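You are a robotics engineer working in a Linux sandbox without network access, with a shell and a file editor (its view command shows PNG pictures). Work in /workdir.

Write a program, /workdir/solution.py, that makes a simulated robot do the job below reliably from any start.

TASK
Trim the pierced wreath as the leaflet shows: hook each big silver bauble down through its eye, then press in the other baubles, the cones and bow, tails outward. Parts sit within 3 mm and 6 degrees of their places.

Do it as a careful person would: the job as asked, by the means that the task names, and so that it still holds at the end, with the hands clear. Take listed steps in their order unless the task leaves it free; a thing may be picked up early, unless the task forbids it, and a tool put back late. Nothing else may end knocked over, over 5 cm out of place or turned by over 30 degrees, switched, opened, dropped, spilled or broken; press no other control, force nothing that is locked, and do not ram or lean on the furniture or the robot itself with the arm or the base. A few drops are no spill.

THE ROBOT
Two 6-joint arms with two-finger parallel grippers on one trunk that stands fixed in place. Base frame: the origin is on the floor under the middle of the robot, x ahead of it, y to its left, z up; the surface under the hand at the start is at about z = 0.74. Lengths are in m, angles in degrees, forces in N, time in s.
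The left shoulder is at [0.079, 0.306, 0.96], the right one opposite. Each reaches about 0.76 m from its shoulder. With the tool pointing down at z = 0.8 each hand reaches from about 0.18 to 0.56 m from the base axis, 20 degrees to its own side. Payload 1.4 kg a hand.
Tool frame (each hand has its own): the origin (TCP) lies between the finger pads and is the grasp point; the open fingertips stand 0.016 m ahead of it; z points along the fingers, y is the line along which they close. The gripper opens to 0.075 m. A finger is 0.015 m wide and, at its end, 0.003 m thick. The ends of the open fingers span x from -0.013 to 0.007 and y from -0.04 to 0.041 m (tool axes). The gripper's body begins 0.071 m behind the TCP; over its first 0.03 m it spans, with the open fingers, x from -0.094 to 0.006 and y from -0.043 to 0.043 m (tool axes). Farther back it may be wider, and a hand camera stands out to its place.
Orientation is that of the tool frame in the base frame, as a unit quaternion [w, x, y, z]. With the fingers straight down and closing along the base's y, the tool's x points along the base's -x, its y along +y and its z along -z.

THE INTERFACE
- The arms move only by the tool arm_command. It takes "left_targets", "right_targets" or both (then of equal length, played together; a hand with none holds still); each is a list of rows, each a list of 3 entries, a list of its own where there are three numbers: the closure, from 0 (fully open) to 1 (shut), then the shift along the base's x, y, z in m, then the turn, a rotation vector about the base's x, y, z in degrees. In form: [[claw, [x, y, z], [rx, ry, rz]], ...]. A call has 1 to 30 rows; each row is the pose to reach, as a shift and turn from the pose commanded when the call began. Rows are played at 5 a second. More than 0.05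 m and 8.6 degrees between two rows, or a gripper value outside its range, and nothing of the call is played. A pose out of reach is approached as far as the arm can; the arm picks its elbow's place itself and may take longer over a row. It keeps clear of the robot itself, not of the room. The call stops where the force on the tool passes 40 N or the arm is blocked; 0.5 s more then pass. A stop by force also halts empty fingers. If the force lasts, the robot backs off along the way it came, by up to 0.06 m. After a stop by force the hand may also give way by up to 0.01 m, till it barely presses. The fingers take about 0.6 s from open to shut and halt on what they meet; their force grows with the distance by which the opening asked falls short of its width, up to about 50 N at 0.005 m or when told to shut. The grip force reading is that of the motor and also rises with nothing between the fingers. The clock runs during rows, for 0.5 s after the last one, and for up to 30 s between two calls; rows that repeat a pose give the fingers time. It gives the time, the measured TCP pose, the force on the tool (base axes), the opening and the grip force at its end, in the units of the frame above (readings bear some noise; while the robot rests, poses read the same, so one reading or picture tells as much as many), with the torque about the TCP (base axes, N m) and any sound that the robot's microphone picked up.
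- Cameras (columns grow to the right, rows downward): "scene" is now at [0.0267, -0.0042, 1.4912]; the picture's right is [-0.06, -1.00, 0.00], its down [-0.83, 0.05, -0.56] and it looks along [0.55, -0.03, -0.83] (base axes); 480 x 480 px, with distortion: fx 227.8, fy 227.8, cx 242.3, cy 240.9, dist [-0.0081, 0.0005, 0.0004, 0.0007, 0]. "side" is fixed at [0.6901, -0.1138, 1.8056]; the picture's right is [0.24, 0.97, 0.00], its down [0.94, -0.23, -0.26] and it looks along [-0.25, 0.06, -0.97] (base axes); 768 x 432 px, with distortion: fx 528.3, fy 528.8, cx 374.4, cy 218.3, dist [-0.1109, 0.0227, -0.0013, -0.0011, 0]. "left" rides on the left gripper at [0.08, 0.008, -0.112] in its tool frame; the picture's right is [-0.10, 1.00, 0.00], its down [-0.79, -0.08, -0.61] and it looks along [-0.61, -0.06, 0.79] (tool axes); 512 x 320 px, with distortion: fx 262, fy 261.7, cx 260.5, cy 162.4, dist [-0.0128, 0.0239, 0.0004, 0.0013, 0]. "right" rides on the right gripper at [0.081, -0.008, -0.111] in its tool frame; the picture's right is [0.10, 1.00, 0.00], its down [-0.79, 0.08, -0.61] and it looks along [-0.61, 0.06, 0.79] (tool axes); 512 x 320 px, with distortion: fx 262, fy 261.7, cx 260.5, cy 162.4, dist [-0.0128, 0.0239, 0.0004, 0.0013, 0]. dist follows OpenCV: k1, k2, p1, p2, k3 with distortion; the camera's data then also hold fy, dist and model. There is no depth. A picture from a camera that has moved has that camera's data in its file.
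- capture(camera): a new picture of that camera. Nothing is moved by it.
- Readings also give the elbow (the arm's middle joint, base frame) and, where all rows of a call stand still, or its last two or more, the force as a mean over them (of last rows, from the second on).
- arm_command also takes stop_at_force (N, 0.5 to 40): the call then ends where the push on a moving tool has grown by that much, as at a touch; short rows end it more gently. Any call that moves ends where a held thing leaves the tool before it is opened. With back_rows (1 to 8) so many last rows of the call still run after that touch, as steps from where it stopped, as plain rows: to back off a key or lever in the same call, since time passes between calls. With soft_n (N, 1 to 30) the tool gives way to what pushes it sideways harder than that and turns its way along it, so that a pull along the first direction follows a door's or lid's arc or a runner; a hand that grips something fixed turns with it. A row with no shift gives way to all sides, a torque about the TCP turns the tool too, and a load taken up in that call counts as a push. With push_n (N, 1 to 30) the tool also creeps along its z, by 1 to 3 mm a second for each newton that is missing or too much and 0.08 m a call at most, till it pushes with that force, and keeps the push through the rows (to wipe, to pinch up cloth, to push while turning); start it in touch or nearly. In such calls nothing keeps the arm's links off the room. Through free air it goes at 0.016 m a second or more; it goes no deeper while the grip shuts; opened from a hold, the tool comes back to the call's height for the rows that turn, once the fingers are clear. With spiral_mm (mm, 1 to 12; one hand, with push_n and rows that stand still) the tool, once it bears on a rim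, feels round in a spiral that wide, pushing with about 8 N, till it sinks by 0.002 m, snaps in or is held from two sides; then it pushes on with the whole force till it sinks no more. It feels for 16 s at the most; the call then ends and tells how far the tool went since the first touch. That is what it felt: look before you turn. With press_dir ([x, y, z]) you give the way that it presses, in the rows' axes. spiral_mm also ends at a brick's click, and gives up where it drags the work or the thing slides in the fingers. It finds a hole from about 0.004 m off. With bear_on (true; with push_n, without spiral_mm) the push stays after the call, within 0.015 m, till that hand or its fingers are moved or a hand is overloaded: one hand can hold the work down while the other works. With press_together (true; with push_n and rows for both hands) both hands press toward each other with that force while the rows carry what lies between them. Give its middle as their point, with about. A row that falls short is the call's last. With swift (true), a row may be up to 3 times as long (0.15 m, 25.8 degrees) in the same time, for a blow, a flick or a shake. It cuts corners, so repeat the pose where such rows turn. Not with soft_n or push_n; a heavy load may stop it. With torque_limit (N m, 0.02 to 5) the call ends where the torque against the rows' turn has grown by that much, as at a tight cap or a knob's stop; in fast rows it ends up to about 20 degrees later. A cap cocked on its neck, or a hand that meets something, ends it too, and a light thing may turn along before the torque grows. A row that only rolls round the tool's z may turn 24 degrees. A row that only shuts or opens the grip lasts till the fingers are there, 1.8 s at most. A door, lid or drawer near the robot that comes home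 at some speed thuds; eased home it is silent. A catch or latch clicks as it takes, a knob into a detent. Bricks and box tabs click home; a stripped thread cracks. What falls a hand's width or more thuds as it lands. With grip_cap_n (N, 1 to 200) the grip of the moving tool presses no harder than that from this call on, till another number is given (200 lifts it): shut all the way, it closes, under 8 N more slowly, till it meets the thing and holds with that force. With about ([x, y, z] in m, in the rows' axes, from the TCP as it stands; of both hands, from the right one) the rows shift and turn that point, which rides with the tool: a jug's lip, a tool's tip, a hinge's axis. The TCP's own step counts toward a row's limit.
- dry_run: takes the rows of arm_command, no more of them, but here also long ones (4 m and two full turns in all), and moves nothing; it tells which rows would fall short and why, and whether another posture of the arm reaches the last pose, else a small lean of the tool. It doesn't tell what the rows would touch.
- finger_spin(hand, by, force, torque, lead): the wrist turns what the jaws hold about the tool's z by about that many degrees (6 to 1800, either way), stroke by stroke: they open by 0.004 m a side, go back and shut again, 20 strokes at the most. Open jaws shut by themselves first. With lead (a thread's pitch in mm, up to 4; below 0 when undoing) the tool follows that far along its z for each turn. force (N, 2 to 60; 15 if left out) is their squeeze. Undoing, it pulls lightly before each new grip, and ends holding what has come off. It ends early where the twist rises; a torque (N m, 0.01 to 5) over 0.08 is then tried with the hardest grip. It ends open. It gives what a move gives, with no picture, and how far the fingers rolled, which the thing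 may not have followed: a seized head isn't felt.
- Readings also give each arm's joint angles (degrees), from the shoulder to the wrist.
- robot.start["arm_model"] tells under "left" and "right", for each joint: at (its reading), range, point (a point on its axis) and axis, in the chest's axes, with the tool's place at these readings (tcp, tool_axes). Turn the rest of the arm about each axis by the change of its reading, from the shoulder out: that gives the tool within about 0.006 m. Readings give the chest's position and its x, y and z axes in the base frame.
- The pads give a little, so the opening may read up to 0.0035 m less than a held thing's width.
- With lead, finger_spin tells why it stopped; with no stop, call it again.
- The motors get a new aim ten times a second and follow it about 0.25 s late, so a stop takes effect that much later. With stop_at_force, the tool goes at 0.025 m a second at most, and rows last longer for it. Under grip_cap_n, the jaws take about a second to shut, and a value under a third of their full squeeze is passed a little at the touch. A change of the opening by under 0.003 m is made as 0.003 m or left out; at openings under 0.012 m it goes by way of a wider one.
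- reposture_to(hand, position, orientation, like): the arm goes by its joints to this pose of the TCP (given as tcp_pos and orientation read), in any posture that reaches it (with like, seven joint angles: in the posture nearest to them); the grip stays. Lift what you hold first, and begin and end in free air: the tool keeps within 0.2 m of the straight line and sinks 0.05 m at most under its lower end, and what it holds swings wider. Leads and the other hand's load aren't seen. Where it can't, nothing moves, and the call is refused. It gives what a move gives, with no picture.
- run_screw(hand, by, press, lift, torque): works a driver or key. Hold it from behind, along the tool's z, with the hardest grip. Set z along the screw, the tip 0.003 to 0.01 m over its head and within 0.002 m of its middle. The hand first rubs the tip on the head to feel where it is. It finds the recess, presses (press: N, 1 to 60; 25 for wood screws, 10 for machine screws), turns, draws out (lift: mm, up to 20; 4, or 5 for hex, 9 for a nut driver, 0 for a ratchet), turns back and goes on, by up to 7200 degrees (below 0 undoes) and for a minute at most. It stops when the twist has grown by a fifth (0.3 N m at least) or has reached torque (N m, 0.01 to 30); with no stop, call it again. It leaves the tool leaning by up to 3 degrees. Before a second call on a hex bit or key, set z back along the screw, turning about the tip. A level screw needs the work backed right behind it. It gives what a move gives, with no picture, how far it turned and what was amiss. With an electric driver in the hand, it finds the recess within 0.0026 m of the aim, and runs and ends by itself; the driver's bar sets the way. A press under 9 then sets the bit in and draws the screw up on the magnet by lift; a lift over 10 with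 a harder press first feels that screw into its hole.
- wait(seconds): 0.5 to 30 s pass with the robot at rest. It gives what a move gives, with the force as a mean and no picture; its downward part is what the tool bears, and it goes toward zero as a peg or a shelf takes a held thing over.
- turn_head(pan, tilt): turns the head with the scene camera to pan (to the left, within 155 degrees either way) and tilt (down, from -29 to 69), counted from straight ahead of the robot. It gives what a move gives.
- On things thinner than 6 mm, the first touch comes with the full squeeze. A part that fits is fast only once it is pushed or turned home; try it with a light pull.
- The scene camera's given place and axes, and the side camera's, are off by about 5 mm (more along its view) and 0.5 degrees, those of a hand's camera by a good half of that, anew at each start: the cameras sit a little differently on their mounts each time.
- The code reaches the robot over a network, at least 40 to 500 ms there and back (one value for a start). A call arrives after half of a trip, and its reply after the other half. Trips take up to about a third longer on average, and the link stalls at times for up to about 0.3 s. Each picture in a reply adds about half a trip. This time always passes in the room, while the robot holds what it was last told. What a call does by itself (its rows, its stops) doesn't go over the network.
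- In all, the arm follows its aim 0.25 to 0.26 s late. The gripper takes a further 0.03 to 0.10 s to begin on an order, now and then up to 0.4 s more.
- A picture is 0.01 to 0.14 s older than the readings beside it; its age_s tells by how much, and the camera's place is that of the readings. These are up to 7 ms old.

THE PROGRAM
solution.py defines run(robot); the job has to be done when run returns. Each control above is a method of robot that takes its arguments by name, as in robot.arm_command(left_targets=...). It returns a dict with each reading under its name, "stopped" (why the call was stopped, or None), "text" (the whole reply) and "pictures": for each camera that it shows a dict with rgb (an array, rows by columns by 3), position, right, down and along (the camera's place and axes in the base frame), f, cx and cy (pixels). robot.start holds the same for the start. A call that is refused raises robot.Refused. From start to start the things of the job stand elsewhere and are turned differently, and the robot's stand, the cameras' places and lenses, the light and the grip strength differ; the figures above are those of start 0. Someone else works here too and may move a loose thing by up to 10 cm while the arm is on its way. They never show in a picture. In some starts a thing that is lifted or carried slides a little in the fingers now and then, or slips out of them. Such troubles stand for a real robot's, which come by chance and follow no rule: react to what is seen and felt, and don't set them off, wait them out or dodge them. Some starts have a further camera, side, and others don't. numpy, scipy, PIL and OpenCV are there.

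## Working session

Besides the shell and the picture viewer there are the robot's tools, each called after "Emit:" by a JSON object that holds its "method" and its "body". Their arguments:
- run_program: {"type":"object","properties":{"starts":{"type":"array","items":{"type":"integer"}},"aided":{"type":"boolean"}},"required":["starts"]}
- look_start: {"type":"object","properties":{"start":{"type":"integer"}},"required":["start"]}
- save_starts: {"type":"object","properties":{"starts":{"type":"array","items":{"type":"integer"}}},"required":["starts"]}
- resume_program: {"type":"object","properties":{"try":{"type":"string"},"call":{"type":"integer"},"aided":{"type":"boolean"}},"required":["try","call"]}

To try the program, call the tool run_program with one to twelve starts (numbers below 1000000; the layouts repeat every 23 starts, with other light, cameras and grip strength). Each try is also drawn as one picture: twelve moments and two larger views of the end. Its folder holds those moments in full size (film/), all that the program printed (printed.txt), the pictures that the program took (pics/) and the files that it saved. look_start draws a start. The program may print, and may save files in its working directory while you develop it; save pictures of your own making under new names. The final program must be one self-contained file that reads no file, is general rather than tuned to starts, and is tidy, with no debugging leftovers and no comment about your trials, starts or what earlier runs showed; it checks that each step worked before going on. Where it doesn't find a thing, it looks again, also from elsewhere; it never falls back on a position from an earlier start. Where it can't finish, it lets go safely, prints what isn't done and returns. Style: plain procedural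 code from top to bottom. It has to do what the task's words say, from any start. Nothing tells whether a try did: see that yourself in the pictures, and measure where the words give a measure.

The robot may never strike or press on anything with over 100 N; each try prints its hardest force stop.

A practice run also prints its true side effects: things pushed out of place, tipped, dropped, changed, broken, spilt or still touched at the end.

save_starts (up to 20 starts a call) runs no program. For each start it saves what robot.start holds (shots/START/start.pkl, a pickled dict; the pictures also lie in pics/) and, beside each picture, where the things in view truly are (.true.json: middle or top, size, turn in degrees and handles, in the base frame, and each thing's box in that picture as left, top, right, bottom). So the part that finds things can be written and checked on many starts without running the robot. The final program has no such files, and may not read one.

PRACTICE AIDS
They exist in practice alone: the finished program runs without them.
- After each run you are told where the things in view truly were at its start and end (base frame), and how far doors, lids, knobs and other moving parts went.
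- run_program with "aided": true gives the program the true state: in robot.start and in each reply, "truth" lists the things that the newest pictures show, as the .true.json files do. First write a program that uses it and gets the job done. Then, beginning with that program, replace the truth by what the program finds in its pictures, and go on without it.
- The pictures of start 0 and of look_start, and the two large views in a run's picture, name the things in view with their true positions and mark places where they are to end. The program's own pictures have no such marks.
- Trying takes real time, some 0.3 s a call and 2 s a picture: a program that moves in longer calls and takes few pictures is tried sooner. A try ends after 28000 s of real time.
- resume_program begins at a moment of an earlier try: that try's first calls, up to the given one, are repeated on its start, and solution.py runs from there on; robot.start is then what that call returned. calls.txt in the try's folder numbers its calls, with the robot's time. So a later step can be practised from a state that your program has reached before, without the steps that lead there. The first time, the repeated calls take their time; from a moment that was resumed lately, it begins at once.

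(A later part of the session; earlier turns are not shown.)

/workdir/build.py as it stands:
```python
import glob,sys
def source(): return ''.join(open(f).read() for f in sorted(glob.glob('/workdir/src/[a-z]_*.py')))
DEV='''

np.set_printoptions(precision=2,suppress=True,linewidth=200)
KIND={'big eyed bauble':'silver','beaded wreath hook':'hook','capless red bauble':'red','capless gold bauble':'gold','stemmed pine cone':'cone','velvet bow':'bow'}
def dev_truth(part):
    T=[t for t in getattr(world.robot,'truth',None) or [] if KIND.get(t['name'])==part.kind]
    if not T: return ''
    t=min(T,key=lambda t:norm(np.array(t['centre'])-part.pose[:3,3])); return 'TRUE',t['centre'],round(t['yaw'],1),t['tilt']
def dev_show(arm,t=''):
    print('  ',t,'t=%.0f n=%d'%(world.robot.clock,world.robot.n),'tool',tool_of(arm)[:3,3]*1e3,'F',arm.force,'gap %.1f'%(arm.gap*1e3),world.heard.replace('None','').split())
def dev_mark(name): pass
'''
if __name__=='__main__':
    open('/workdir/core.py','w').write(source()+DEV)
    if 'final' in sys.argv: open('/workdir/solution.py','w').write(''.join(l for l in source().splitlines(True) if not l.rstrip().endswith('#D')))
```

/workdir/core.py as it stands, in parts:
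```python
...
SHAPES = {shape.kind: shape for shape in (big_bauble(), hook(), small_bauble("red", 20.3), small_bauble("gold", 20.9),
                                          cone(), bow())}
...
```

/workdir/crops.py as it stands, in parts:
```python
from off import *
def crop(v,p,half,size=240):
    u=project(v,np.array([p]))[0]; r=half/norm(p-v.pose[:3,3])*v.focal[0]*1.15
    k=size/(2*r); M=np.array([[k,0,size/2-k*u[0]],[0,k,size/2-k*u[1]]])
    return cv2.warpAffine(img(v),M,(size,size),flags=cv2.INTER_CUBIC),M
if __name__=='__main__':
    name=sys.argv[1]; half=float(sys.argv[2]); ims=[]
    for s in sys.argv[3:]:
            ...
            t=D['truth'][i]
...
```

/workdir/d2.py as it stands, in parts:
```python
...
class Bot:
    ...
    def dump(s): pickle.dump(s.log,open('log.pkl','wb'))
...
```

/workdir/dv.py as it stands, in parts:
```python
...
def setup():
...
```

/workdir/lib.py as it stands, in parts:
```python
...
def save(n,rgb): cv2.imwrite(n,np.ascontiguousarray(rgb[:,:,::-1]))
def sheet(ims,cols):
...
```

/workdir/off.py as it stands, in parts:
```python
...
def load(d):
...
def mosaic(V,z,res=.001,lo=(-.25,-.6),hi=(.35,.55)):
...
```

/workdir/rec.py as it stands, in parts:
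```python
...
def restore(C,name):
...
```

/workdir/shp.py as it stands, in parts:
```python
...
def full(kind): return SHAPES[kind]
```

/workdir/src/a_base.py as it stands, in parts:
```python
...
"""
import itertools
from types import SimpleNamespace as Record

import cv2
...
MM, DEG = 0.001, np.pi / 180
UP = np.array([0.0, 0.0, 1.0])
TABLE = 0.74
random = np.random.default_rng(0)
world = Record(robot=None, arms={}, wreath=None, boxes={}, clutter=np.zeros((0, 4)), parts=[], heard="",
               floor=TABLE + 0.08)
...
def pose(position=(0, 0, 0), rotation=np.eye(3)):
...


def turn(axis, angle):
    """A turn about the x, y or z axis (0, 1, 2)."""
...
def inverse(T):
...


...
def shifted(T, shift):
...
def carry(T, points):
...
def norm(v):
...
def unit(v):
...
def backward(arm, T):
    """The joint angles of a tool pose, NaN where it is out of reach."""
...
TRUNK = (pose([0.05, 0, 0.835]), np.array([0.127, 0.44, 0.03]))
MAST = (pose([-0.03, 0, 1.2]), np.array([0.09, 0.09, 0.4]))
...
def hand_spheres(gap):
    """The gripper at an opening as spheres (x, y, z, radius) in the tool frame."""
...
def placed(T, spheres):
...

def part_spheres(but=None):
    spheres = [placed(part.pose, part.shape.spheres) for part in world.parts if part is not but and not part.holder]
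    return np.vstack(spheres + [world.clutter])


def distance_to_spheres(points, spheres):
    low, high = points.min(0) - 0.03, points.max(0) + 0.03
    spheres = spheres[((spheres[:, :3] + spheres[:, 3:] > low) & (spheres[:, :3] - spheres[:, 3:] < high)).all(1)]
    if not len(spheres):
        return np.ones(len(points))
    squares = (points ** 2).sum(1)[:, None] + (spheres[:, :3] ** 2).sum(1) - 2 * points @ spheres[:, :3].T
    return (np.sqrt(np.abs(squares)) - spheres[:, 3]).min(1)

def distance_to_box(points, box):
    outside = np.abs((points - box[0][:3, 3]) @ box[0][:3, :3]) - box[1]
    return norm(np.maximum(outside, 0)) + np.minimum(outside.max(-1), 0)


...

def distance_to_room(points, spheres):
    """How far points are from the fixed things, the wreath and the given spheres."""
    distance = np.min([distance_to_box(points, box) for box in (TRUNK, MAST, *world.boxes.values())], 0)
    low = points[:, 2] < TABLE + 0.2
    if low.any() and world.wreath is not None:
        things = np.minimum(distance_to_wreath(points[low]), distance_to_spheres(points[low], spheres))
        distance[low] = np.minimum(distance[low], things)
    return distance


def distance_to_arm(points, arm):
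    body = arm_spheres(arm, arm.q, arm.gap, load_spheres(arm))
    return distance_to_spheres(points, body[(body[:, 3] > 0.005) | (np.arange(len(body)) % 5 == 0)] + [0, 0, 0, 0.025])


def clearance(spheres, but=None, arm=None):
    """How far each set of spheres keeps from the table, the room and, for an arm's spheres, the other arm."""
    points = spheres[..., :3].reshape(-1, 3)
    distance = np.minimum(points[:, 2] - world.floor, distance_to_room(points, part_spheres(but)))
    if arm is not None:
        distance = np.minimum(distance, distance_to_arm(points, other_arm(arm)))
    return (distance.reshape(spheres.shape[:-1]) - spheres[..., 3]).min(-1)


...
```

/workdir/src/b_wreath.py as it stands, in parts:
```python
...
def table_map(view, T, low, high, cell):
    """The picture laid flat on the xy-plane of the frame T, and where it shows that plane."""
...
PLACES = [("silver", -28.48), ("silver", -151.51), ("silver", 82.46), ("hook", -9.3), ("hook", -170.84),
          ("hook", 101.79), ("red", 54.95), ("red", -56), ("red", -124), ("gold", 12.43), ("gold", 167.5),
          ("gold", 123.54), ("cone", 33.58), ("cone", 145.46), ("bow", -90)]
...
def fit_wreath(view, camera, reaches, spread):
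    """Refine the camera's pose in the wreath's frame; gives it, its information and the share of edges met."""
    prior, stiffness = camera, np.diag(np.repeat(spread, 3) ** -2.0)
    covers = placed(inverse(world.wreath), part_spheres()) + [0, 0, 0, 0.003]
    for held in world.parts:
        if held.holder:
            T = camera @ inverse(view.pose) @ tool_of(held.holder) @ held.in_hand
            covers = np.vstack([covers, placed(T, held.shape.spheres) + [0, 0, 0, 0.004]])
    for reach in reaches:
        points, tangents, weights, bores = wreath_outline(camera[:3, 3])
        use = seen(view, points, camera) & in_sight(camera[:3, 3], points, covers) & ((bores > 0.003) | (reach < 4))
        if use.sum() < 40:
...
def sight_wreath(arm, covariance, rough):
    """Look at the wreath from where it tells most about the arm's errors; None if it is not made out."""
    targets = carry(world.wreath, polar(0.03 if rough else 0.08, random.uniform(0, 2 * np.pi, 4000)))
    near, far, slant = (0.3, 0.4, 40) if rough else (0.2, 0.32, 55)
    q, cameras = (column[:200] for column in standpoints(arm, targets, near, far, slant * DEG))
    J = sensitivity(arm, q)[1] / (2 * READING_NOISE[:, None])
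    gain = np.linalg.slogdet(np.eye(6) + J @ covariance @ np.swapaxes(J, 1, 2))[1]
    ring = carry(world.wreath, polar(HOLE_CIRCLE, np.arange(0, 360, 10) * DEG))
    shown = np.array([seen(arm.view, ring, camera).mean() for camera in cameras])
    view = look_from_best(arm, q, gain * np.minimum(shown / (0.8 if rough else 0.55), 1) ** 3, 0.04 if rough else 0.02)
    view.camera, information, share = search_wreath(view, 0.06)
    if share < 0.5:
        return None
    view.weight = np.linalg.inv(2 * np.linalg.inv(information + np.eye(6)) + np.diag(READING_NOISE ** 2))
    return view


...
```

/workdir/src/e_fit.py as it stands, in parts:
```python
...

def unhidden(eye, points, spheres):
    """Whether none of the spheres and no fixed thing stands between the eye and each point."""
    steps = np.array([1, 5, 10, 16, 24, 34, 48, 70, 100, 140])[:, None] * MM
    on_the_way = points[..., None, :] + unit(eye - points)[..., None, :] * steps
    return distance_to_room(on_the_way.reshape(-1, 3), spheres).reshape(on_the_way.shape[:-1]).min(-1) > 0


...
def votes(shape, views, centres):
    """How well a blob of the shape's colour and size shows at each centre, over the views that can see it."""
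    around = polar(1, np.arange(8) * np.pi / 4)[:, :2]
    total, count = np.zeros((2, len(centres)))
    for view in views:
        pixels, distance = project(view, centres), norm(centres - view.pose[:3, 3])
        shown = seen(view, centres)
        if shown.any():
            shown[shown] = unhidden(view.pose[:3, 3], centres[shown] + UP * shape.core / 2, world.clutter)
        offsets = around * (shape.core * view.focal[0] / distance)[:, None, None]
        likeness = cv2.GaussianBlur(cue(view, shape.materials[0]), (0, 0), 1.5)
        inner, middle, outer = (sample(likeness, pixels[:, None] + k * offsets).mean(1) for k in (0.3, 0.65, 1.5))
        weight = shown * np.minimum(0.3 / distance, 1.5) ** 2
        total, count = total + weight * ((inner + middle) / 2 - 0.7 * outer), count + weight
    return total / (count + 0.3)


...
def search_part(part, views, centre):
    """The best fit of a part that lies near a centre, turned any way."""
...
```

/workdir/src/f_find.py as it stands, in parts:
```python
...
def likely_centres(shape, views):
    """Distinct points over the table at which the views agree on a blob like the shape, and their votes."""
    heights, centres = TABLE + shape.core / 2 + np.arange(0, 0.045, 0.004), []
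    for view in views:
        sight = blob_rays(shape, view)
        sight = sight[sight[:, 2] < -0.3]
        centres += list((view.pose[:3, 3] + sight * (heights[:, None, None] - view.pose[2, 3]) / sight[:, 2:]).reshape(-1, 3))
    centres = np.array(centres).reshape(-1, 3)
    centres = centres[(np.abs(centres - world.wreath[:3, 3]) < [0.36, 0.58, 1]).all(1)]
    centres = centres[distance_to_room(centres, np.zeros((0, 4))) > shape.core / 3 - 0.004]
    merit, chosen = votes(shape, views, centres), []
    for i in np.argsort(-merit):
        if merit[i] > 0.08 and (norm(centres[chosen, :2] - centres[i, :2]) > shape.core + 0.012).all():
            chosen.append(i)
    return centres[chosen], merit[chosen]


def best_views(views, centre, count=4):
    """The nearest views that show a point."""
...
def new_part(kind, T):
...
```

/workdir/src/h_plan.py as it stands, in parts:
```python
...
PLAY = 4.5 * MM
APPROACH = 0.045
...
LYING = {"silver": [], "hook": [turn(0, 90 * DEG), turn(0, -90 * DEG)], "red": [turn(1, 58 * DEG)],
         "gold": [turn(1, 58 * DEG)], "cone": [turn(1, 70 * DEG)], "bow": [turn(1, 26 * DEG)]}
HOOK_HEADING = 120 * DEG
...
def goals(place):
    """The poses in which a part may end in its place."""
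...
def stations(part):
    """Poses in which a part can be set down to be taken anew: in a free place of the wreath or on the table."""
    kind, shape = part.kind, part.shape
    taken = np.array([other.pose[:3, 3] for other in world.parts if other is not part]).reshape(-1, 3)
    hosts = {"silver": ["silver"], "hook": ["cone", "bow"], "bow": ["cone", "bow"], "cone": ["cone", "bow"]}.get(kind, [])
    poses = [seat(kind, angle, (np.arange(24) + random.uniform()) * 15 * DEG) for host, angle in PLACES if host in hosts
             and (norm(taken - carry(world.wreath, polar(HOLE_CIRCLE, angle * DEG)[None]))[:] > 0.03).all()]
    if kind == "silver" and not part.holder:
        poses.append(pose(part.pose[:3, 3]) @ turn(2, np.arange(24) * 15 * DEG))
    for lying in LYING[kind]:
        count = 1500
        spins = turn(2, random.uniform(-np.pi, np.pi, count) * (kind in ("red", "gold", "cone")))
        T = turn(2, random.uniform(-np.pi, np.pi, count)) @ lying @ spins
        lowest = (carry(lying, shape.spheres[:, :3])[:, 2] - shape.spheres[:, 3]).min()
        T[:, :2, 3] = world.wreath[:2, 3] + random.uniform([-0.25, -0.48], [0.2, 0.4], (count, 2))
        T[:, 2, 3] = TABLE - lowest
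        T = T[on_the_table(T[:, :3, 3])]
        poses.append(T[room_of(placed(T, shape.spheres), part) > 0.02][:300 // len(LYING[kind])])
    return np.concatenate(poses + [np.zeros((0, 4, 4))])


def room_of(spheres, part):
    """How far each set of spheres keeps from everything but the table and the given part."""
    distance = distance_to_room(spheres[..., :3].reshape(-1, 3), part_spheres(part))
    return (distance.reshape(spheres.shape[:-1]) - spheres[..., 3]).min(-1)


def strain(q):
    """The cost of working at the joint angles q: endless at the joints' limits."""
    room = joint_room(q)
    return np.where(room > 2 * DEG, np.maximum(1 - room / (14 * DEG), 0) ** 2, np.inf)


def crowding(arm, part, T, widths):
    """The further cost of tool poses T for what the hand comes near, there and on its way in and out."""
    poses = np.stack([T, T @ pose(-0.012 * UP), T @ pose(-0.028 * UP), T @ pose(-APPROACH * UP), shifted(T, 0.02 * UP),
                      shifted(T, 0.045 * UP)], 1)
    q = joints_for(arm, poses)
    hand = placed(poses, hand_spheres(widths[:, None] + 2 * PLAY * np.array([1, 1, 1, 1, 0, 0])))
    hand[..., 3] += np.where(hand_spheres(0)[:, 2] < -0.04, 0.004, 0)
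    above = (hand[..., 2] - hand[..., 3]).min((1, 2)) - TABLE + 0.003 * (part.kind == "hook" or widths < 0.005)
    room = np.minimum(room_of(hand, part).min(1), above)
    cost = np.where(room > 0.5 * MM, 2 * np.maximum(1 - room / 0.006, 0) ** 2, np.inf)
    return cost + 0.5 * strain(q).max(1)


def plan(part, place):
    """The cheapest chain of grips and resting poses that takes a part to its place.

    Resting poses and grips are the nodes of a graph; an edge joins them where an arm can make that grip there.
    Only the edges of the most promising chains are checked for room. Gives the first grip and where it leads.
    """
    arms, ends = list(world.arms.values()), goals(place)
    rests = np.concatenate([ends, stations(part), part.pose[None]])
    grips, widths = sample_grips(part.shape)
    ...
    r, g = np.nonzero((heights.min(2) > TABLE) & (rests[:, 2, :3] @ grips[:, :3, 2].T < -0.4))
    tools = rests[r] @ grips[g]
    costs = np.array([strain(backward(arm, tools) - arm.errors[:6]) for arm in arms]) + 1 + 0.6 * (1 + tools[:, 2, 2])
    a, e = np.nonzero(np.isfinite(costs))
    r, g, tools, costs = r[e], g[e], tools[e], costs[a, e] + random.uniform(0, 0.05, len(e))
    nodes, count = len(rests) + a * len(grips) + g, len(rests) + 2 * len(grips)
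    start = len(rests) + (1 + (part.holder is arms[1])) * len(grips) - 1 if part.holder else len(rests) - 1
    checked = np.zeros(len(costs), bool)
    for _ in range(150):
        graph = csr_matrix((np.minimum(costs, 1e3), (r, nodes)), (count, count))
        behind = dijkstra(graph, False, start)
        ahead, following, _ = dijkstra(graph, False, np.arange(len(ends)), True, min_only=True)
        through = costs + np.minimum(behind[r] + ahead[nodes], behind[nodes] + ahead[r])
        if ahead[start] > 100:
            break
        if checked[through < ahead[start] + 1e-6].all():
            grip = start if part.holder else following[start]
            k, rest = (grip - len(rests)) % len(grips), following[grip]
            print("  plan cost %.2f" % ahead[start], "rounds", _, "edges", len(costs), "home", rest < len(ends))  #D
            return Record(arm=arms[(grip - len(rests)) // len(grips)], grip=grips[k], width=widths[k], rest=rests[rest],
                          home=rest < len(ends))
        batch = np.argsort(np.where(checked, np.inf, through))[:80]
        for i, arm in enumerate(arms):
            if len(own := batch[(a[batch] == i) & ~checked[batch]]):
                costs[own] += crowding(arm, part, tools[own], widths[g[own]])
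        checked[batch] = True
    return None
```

```bash
cd /workdir && python3 - <<'EOF'
def sub(f,a,b):
    s=open(f).read(); assert s.count(a)==1,(f,a,s.count(a)); open(f,'w').write(s.replace(a,b))
s=open('src/a_base.py').read()
i=s.index('def part_spheres'); j=s.index('def distance_to_box')
s=s[:i]+'''def part_spheres(but=None):
    """The spheres of each part that is not in a hand."""
    return [placed(part.pose, part.shape.spheres) for part in world.parts if part is not but and not part.holder]


def distance_to_spheres(points, spheres):
    squares = (points ** 2).sum(1)[:, None] + (spheres[:, :3] ** 2).sum(1) - 2 * points @ spheres[:, :3].T
    return (np.sqrt(np.abs(squares)) - spheres[:, 3]).min(1)


'''+s[j:]
i=s.index('def distance_to_room'); j=s.index('def distance_to_arm')
s=s[:i]+'''def distance_to_room(points, parts, far=0.03):
    """How far points are from the fixed things, the wreath and the spheres of the given parts, up to far."""
    distance, columns = np.full(len(points), far), np.ascontiguousarray(points.T)
    things = [(T[:3, 3], np.abs(T[:3, :3]) @ half, partial(distance_to_box, box=(T, half)))
              for T, half in (TRUNK, MAST, *world.boxes.values())]
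    things += [(spheres[0, :3], (np.abs(spheres[:, :3] - spheres[0, :3]) + spheres[:, 3:]).max(0),
                partial(distance_to_spheres, spheres=spheres)) for spheres in parts]
    if world.wreath is not None:
        things.append((world.wreath[:3, 3], np.array([0.17, 0.17, 0.001]) + UP * 0.015, distance_to_wreath))
    for centre, half, measure in things:
        near = np.flatnonzero(np.abs(columns[1] - centre[1]) < half[1] + far)
        for axis in (2, 0):
            near = near[np.abs(columns[axis, near] - centre[axis]) < half[axis] + far]
        if len(near):
            distance[near] = np.minimum(distance[near], measure(points[near]))
    return distance


'''+s[j:]
s=s.replace("import itertools\n","import itertools\nfrom functools import partial\n")
s=s.replace("distance_to_room(points, part_spheres(but)))","distance_to_room(points, part_spheres(but), 0.1))")
s=s.replace(" clutter=np.zeros((0, 4)),","")
open('src/a_base.py','w').write(s)
sub('src/b_wreath.py','covers = placed(inverse(world.wreath), part_spheres()) + [0, 0, 0, 0.003]','covers = placed(inverse(world.wreath), np.vstack(part_spheres() + [np.zeros((0, 4))])) + [0, 0, 0, 0.003]')
sub('src/e_fit.py','def unhidden(eye, points, spheres):\n    """Whether none of the spheres and no','def unhidden(eye, points, parts=()):\n    """Whether none of the given parts\' spheres and no')
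sub('src/e_fit.py','distance_to_room(on_the_way.reshape(-1, 3), spheres)','distance_to_room(on_the_way.reshape(-1, 3), parts, MM)')
sub('src/e_fit.py',', world.clutter)',')')
sub('src/f_find.py',', world.clutter)',')')
sub('src/f_find.py','distance_to_room(centres, np.zeros((0, 4)))','distance_to_room(centres, [])')
s=open('src/h_plan.py').read()
i=s.index('def room_of'); j=s.index('def strain')
s=s[:i]+'''def room_of(spheres, part, far):
    """How far each set of spheres keeps from everything but the table and the given part, up to about far."""
    distance = distance_to_room(spheres[..., :3].reshape(-1, 3), part_spheres(part), far + spheres[..., 3].max(initial=0))
    return (distance.reshape(spheres.shape[:-1]) - spheres[..., 3]).min(-1)


'''+s[j:]
i=s.index('def crowding'); j=s.index('def plan(')
s=s[:i]+'''def crowding(arm, part, T, widths):
    """The further cost of tool poses T for what the hand comes near, there and on its way in and out."""
    room, effort = np.full(len(T), 0.006), np.zeros(len(T))
    fingers = hand_spheres(0)[:, 2] > -0.04
    for back, up in ((0, 0), (0.012, 0), (APPROACH, 0), (0.028, 0), (0, 0.02), (0, 0.045)):
        live = np.flatnonzero((room > 0.5 * MM) & np.isfinite(effort))
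        poses = shifted(T[live], up * UP) @ pose(-back * UP)
        effort[live] = np.maximum(effort[live], strain(backward(arm, poses) - arm.errors[:6]))
        hand = placed(poses, hand_spheres(widths[live] + 2 * PLAY * (not up)))
        above = hand[..., 2] - hand[..., 3] - TABLE + np.where(fingers, 0.006 * (widths[live, None] < 0.02), -0.004)
        room[live] = np.min([room[live], above.min(1), room_of(hand[:, fingers], part, 0.006),
                             room_of(hand[:, ~fingers], part, 0.01) - 0.004], 0)
    return np.where(room > 0.5 * MM, 2 * (1 - room / 0.006) ** 2 + 0.5 * effort, np.inf)


'''+s[j:]
s=s.replace("room_of(placed(T, shape.spheres), part) > 0.02","room_of(placed(T, shape.spheres), part, 0.03) > 0.02")
s=s.replace('"cone": [turn(1, 70 * DEG)]','"cone": [turn(1, 90 * DEG)]')
s=s.replace('for _ in range(150):','for rounds in range(150):').replace('"rounds", _,','"rounds", rounds,')
s=s.replace('''    return None
''','''    print("  no plan", rounds, "at start", np.isfinite(costs[r == len(rests) - 1]).sum(), (r == len(rests) - 1).sum(), "at goal", np.isfinite(costs[r < len(ends)]).sum(), (r < len(ends)).sum(), "grips", len(grips), "rests", len(rests))  #D
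    return None
''')
open('src/h_plan.py','w').write(s)
EOF
python3 build.py; cat > t9.py <<'EOF'
from t1 import *
out={}
for s in (1,2,5,7,9,10,12,20):
    D=load(f'runs/015_start{s}'); P=setup(D); L=[]
    for i,(p,t) in enumerate(zip(P,D['truth'])):
        if not p: continue
        V=[v for v,k in zip(D['close'],D['idx']) if k==i]+best_views(D['survey'][1:],np.array(t['centre']),2)
        old=p.shape; p.shape=SHAPES[p.kind]; f=search_part(p,V,np.array(t['centre'])); p.shape=old; T=f.pose
        if p.kind in('red','gold') and t['tilt']==0: T=pose(T[:3,3])
        tilt=np.arccos(T[2,2])/DEG
        if abs(tilt-t['tilt'])>8 and p.kind!='hook' or p.kind=='hook' and abs(T[2,1])<.98: print(s,p.kind,t['tilt'],tilt,T[2,1],f.met,f.expected)
        L.append((p.kind,T))
    out[s]=(L,world.wreath,world.boxes,{n:a.errors for n,a in world.arms.items()})
pickle.dump(out,open('v/layouts.pkl','wb'))
EOF
python3 t9.py; cat > t8.py <<'EOF'
from dv import *
rec.restore(C,f'runs/016_start10/ck.pkl')
O=pickle.load(open('v/layouts.pkl','rb'))
for s in map(int,sys.argv[1].split(',')):
    L,world.wreath,world.boxes,E=O[s]; world.parts=[new_part(*x) for x in L]
    for place,(kind,ang) in enumerate(PLACES):
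        p=[p for p in world.parts if p.kind==kind and p.place is None][0]
        if len(sys.argv)<3 or kind in sys.argv[2]:
            t0=time.time(); print(s,kind,p.pose[:3,3],p.pose[:3,2],end=''); L=plan(p,place)
            if L: print('      ',L.arm.name,L.width.round(3),L.rest[:3,3],'%.1fs'%(time.time()-t0))
        p.place=place; p.pose=goals(place)[0]
EOF
python3 t8.py 1,10
```

```text
1 silver 114 0.2556672901774915 0.0008168244796316449 [341.  31.  56.] [375.  35.  56.]
1 silver 114 0.44514651272698746 0.002445939849548122 [338.  71.  43.] [420.  77.  72.]
1 silver 114 0.6567385978452999 0.005188173838371177 [378.  54.  74.] [443.  76.  85.]
1 red 68 41.637602275188236 -0.03205383654918618 [153.  10.] [229.  24.]
2 silver 114 0.45684822816428966 -0.004193801956367879 [364.  77. 118.] [417.  87. 128.]
2 silver 114 0.5567283117823683 0.0067603720601332375 [367.  63.  88.] [414.  73.  93.]
2 silver 114 0.34807091272274815 -0.0009927323035220153 [304.  43.  74.] [383.  56.  79.]
2 gold 58 42.92008919064869 0.43478296058104904 [214.   0.] [233.   0.]
5 silver 114 0.8337213420564947 -0.004543126959476718 [375.  63.  89.] [417.  71. 101.]
5 silver 114 0.4960745997741947 0.007902986699470673 [333.  42.  45.] [398.  52.  58.]
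5 silver 114 0.637526774128538 0.007707363511408289 [425.  63.  82.] [455.  81.  88.]
7 silver 114 0.6251343110930934 -0.00916402478899342 [358.  51.  84.] [399.  62.  97.]
7 silver 114 74.54774177832758 0.8567977239556311 [260.  20.  21.] [287.  40.  29.]
7 silver 114 0.3015379248366017 0.0052510716259881384 [321.  47.  64.] [410.  54.  80.]
7 red 128 118.8811041354771 -0.8584072797010113 [201.  45.] [238.  72.]
9 silver 114 0.7099550936468869 -0.0005784114184582299 [353.  36.  57.] [426.  44.  60.]
9 silver 114 0.42095801703887076 0.0014995395860720607 [388.  30.  39.] [425.  41.  46.]
9 silver 114 0.6974984968644641 0.002416350502245247 [322.  45.  75.] [373.  55.  83.]
10 silver 114 0.06618474233857832 0.000873764624242941 [365.  39.  62.] [422.  51.  77.]
10 silver 114 0.5685098263620358 -0.0046175502296334344 [403.  69.  96.] [441.  78. 102.]
10 silver 114 0.633421733167098 0.002383289877822562 [371.  69. 107.] [416.  75. 118.]
12 silver 114 0.3889593399666002 0.002935503750884891 [423.  51.  62.] [451.  60.  78.]
12 silver 114 0.1962285250447626 0.002992217087255997 [347.  56.  62.] [405.  66.  76.]
12 silver 114 0.6534289941942807 0.010784739860661722 [418.  73.  57.] [455.  76.  81.]
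20 hook 29 27.31293047274028 0.1216082542973381 [172.  39.  44.] [196.  46.  47.]
20 silver 114 0.4844059266574 0.006497457558191022 [300.  42.  78.] [346.  50.  82.]
20 silver 114 0.38280282567500423 -0.006135655191110826 [363.  52. 113.] [397.  58. 119.]
20 silver 114 0.146938312840217 -0.0022671249201908278 [392.  41. 101.] [443.  54. 103.]
1 silver [0.37 0.39 0.79] [ 0. -0.  1.]  plan cost 2.02 rounds 1 edges 35151 home True
       left 0.057 [ 0.41 -0.01  0.79] 0.5s
1 silver [0.45 0.39 0.79] [ 0.01 -0.    1.  ]  plan cost 2.01 rounds 1 edges 21355 home True
       left 0.057 [0.41 0.19 0.79] 0.5s
1 silver [0.52 0.39 0.79] [ 0.01 -0.01  1.  ]  plan cost 2.12 rounds 1 edges 11750 home True
       left 0.057 [0.58 0.07 0.79] 0.4s
1 hook [0.28 0.18 0.74] [ 0.8  -0.6  -0.01]  no plan 10 at start 21 44 at goal 0 151 grips 400 rests 156
1 hook [0.31 0.29 0.74] [ 0.48 -0.88  0.01]  no plan 9 at start 0 45 at goal 39 60 grips 400 rests 144
1 hook [0.63 0.37 0.74] [ 0.94  0.34 -0.01]  no plan 6 at start 6 10 at goal 0 35 grips 400 rests 142
1 red [ 0.39 -0.31  0.76] [ 0.09 -0.66  0.75]  plan cost 2.18 rounds 2 edges 7895 home True
       right 0.041 [0.56 0.02 0.79] 0.4s
1 red [ 0.48 -0.11  0.76] [-0.1   0.84 -0.53]  no plan 10 at start 232 252 at goal 13740 14225 grips 1956 rests 32
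1 red [ 0.29 -0.32  0.76] [-0.13 -0.76  0.63]  plan cost 2.20 rounds 2 edges 13063 home True
       right 0.041 [0.37 0.15 0.79] 0.3s
1 gold [ 0.67 -0.24  0.76] [-0.82  0.22  0.54]  plan cost 2.18 rounds 1 edges 12285 home True
       right 0.042 [ 0.49 -0.02  0.79] 0.3s
1 gold [ 0.39 -0.24  0.79] [0. 0. 1.]  plan cost 2.43 rounds 5 edges 9681 home True
       left 0.042 [0.49 0.2  0.79] 0.4s
1 gold [ 0.56 -0.31  0.76] [-0.41  0.75  0.53]  no plan 3 at start 158 174 at goal 5861 5993 grips 1938 rests 25
1 cone [ 0.34 -0.13  0.78] [-0.01  0.12  0.99]  plan cost 2.12 rounds 1 edges 24082 home True
       right 0.026 [ 0.53 -0.01  0.78] 0.4s
1 cone [ 0.47 -0.31  0.75] [ 1. -0. -0.]  no plan 2 at start 91 95 at goal 4552 4659 grips 1432 rests 81
1 bow [ 0.57 -0.2   0.78] [-0.  0.  1.]  plan cost 2.20 rounds 1 edges 1555 home True
       right 0.02 [0.35 0.09 0.78] 0.1s
10 silver [0.3  0.25 0.79] [ 0. -0.  1.]  plan cost 2.08 rounds 1 edges 41743 home True
       left 0.057 [ 0.36 -0.16  0.79] 0.5s
10 silver [0.38 0.25 0.79] [ 0.   -0.01  1.  ]  plan cost 2.06 rounds 1 edges 28015 home True
       left 0.057 [0.36 0.03 0.79] 0.5s
10 silver [0.45 0.25 0.79] [ 0.01 -0.01  1.  ]  plan cost 2.30 rounds 1 edges 15059 home True
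       left 0.057 [ 0.53 -0.08  0.79] 0.4s
10 hook [0.54 0.15 0.74] [-0.39  0.92 -0.  ]  no plan 9 at start 8 10 at goal 9 84 grips 400 rests 102
10 hook [0.26 0.14 0.74] [ 1.   -0.06 -0.  ]  no plan 14 at start 0 62 at goal 41 135 grips 400 rests 112
10 hook [0.4  0.33 0.74] [-0.97  0.25 -0.02]  no plan 7 at start 15 22 at goal 0 39 grips 400 rests 113
10 red [ 0.33 -0.46  0.76] [-0.2  -0.8   0.57]  plan cost 2.20 rounds 2 edges 11985 home True
       right 0.041 [ 0.51 -0.13  0.79] 0.3s
10 red [ 0.34 -0.32  0.79] [0. 0. 1.]  plan cost 2.01 rounds 1 edges 14694 home True
       right 0.041 [ 0.32 -0.13  0.79] 0.4s
10 red [ 0.4  -0.32  0.79] [0. 0. 1.]  plan cost 2.02 rounds 1 edges 18784 home True
       right 0.041 [ 0.32 -0.    0.79] 0.3s
10 gold [ 0.27 -0.19  0.76] [-0.3  -0.79  0.54]  plan cost 3.55 rounds 13 edges 14537 home True
       right 0.042 [ 0.44 -0.17  0.79] 0.5s
10 gold [ 0.34 -0.39  0.79] [0. 0. 1.]  plan cost 2.02 rounds 1 edges 15660 home True
       right 0.042 [0.44 0.04 0.79] 0.3s
10 gold [ 0.6  -0.36  0.76] [-0.83 -0.18  0.53]  plan cost 4.37 rounds 15 edges 15080 home False
       right 0.042 [0.27 0.09 0.76] 0.6s
10 cone [ 0.51 -0.47  0.75] [-0.98  0.2  -0.  ]  no plan 14 at start 24 58 at goal 5322 6034 grips 1412 rests 105
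10 cone [ 0.44 -0.49  0.75] [ 0.95 -0.31 -0.01]  no plan 6 at start 71 96 at goal 6038 6238 grips 1415 rests 84
10 bow [ 0.52 -0.36  0.78] [0. 0. 1.]  plan cost 2.02 rounds 1 edges 1641 home True
       right 0.02 [ 0.3  -0.07  0.78] 0.1s
```

```bash
cd /workdir && cat > t10.py <<'EOF'
from shp import *
D=load('runs/015_start10'); V=D['survey'][1:]+D['close']+D['cal']
a=mosaic(V,TABLE,.001,(-.3,-.6),(.35,.55))
ims=[]
for s in (10,1,20):
  D=load(f'runs/015_start{s}'); V=D['survey'][1:]+D['close']
  for name in('left','right'):
    T=shifted(world.boxes[name][0],.03*UP); A=[]
    for v in V:
        c,sn=table_map(v,T,(-.16,-.08),(.16,.08),.001)
        x,y=np.meshgrid(np.arange(-.16,.16,.001),np.arange(-.08,.08,.001),indexing='ij'); P=carry(T,np.stack([x,y,0*x],-1))
        sight=v.pose[:3,3]-P; A.append((c,sn*(unit(sight)[...,2]/norm(sight))**6*((-sight@v.pose[:3,2])>.1)))
    M=sum(c*w[...,None] for c,w in A)/(sum(w for c,w in A)[...,None]+1e-9)
    M=np.ascontiguousarray(np.clip(M-12,0,255).astype(np.uint8)[::-1,::-1]); ims.append(M)
b=sheet(ims,6); S=np.zeros((a.shape[0]+b.shape[0],a.shape[1],3),np.uint8); S[:a.shape[0]]=a; S[a.shape[0]:,:b.shape[1]]=b; save('v/a.png',S)
EOF
python3 t10.py
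```

```text
(no output)
```

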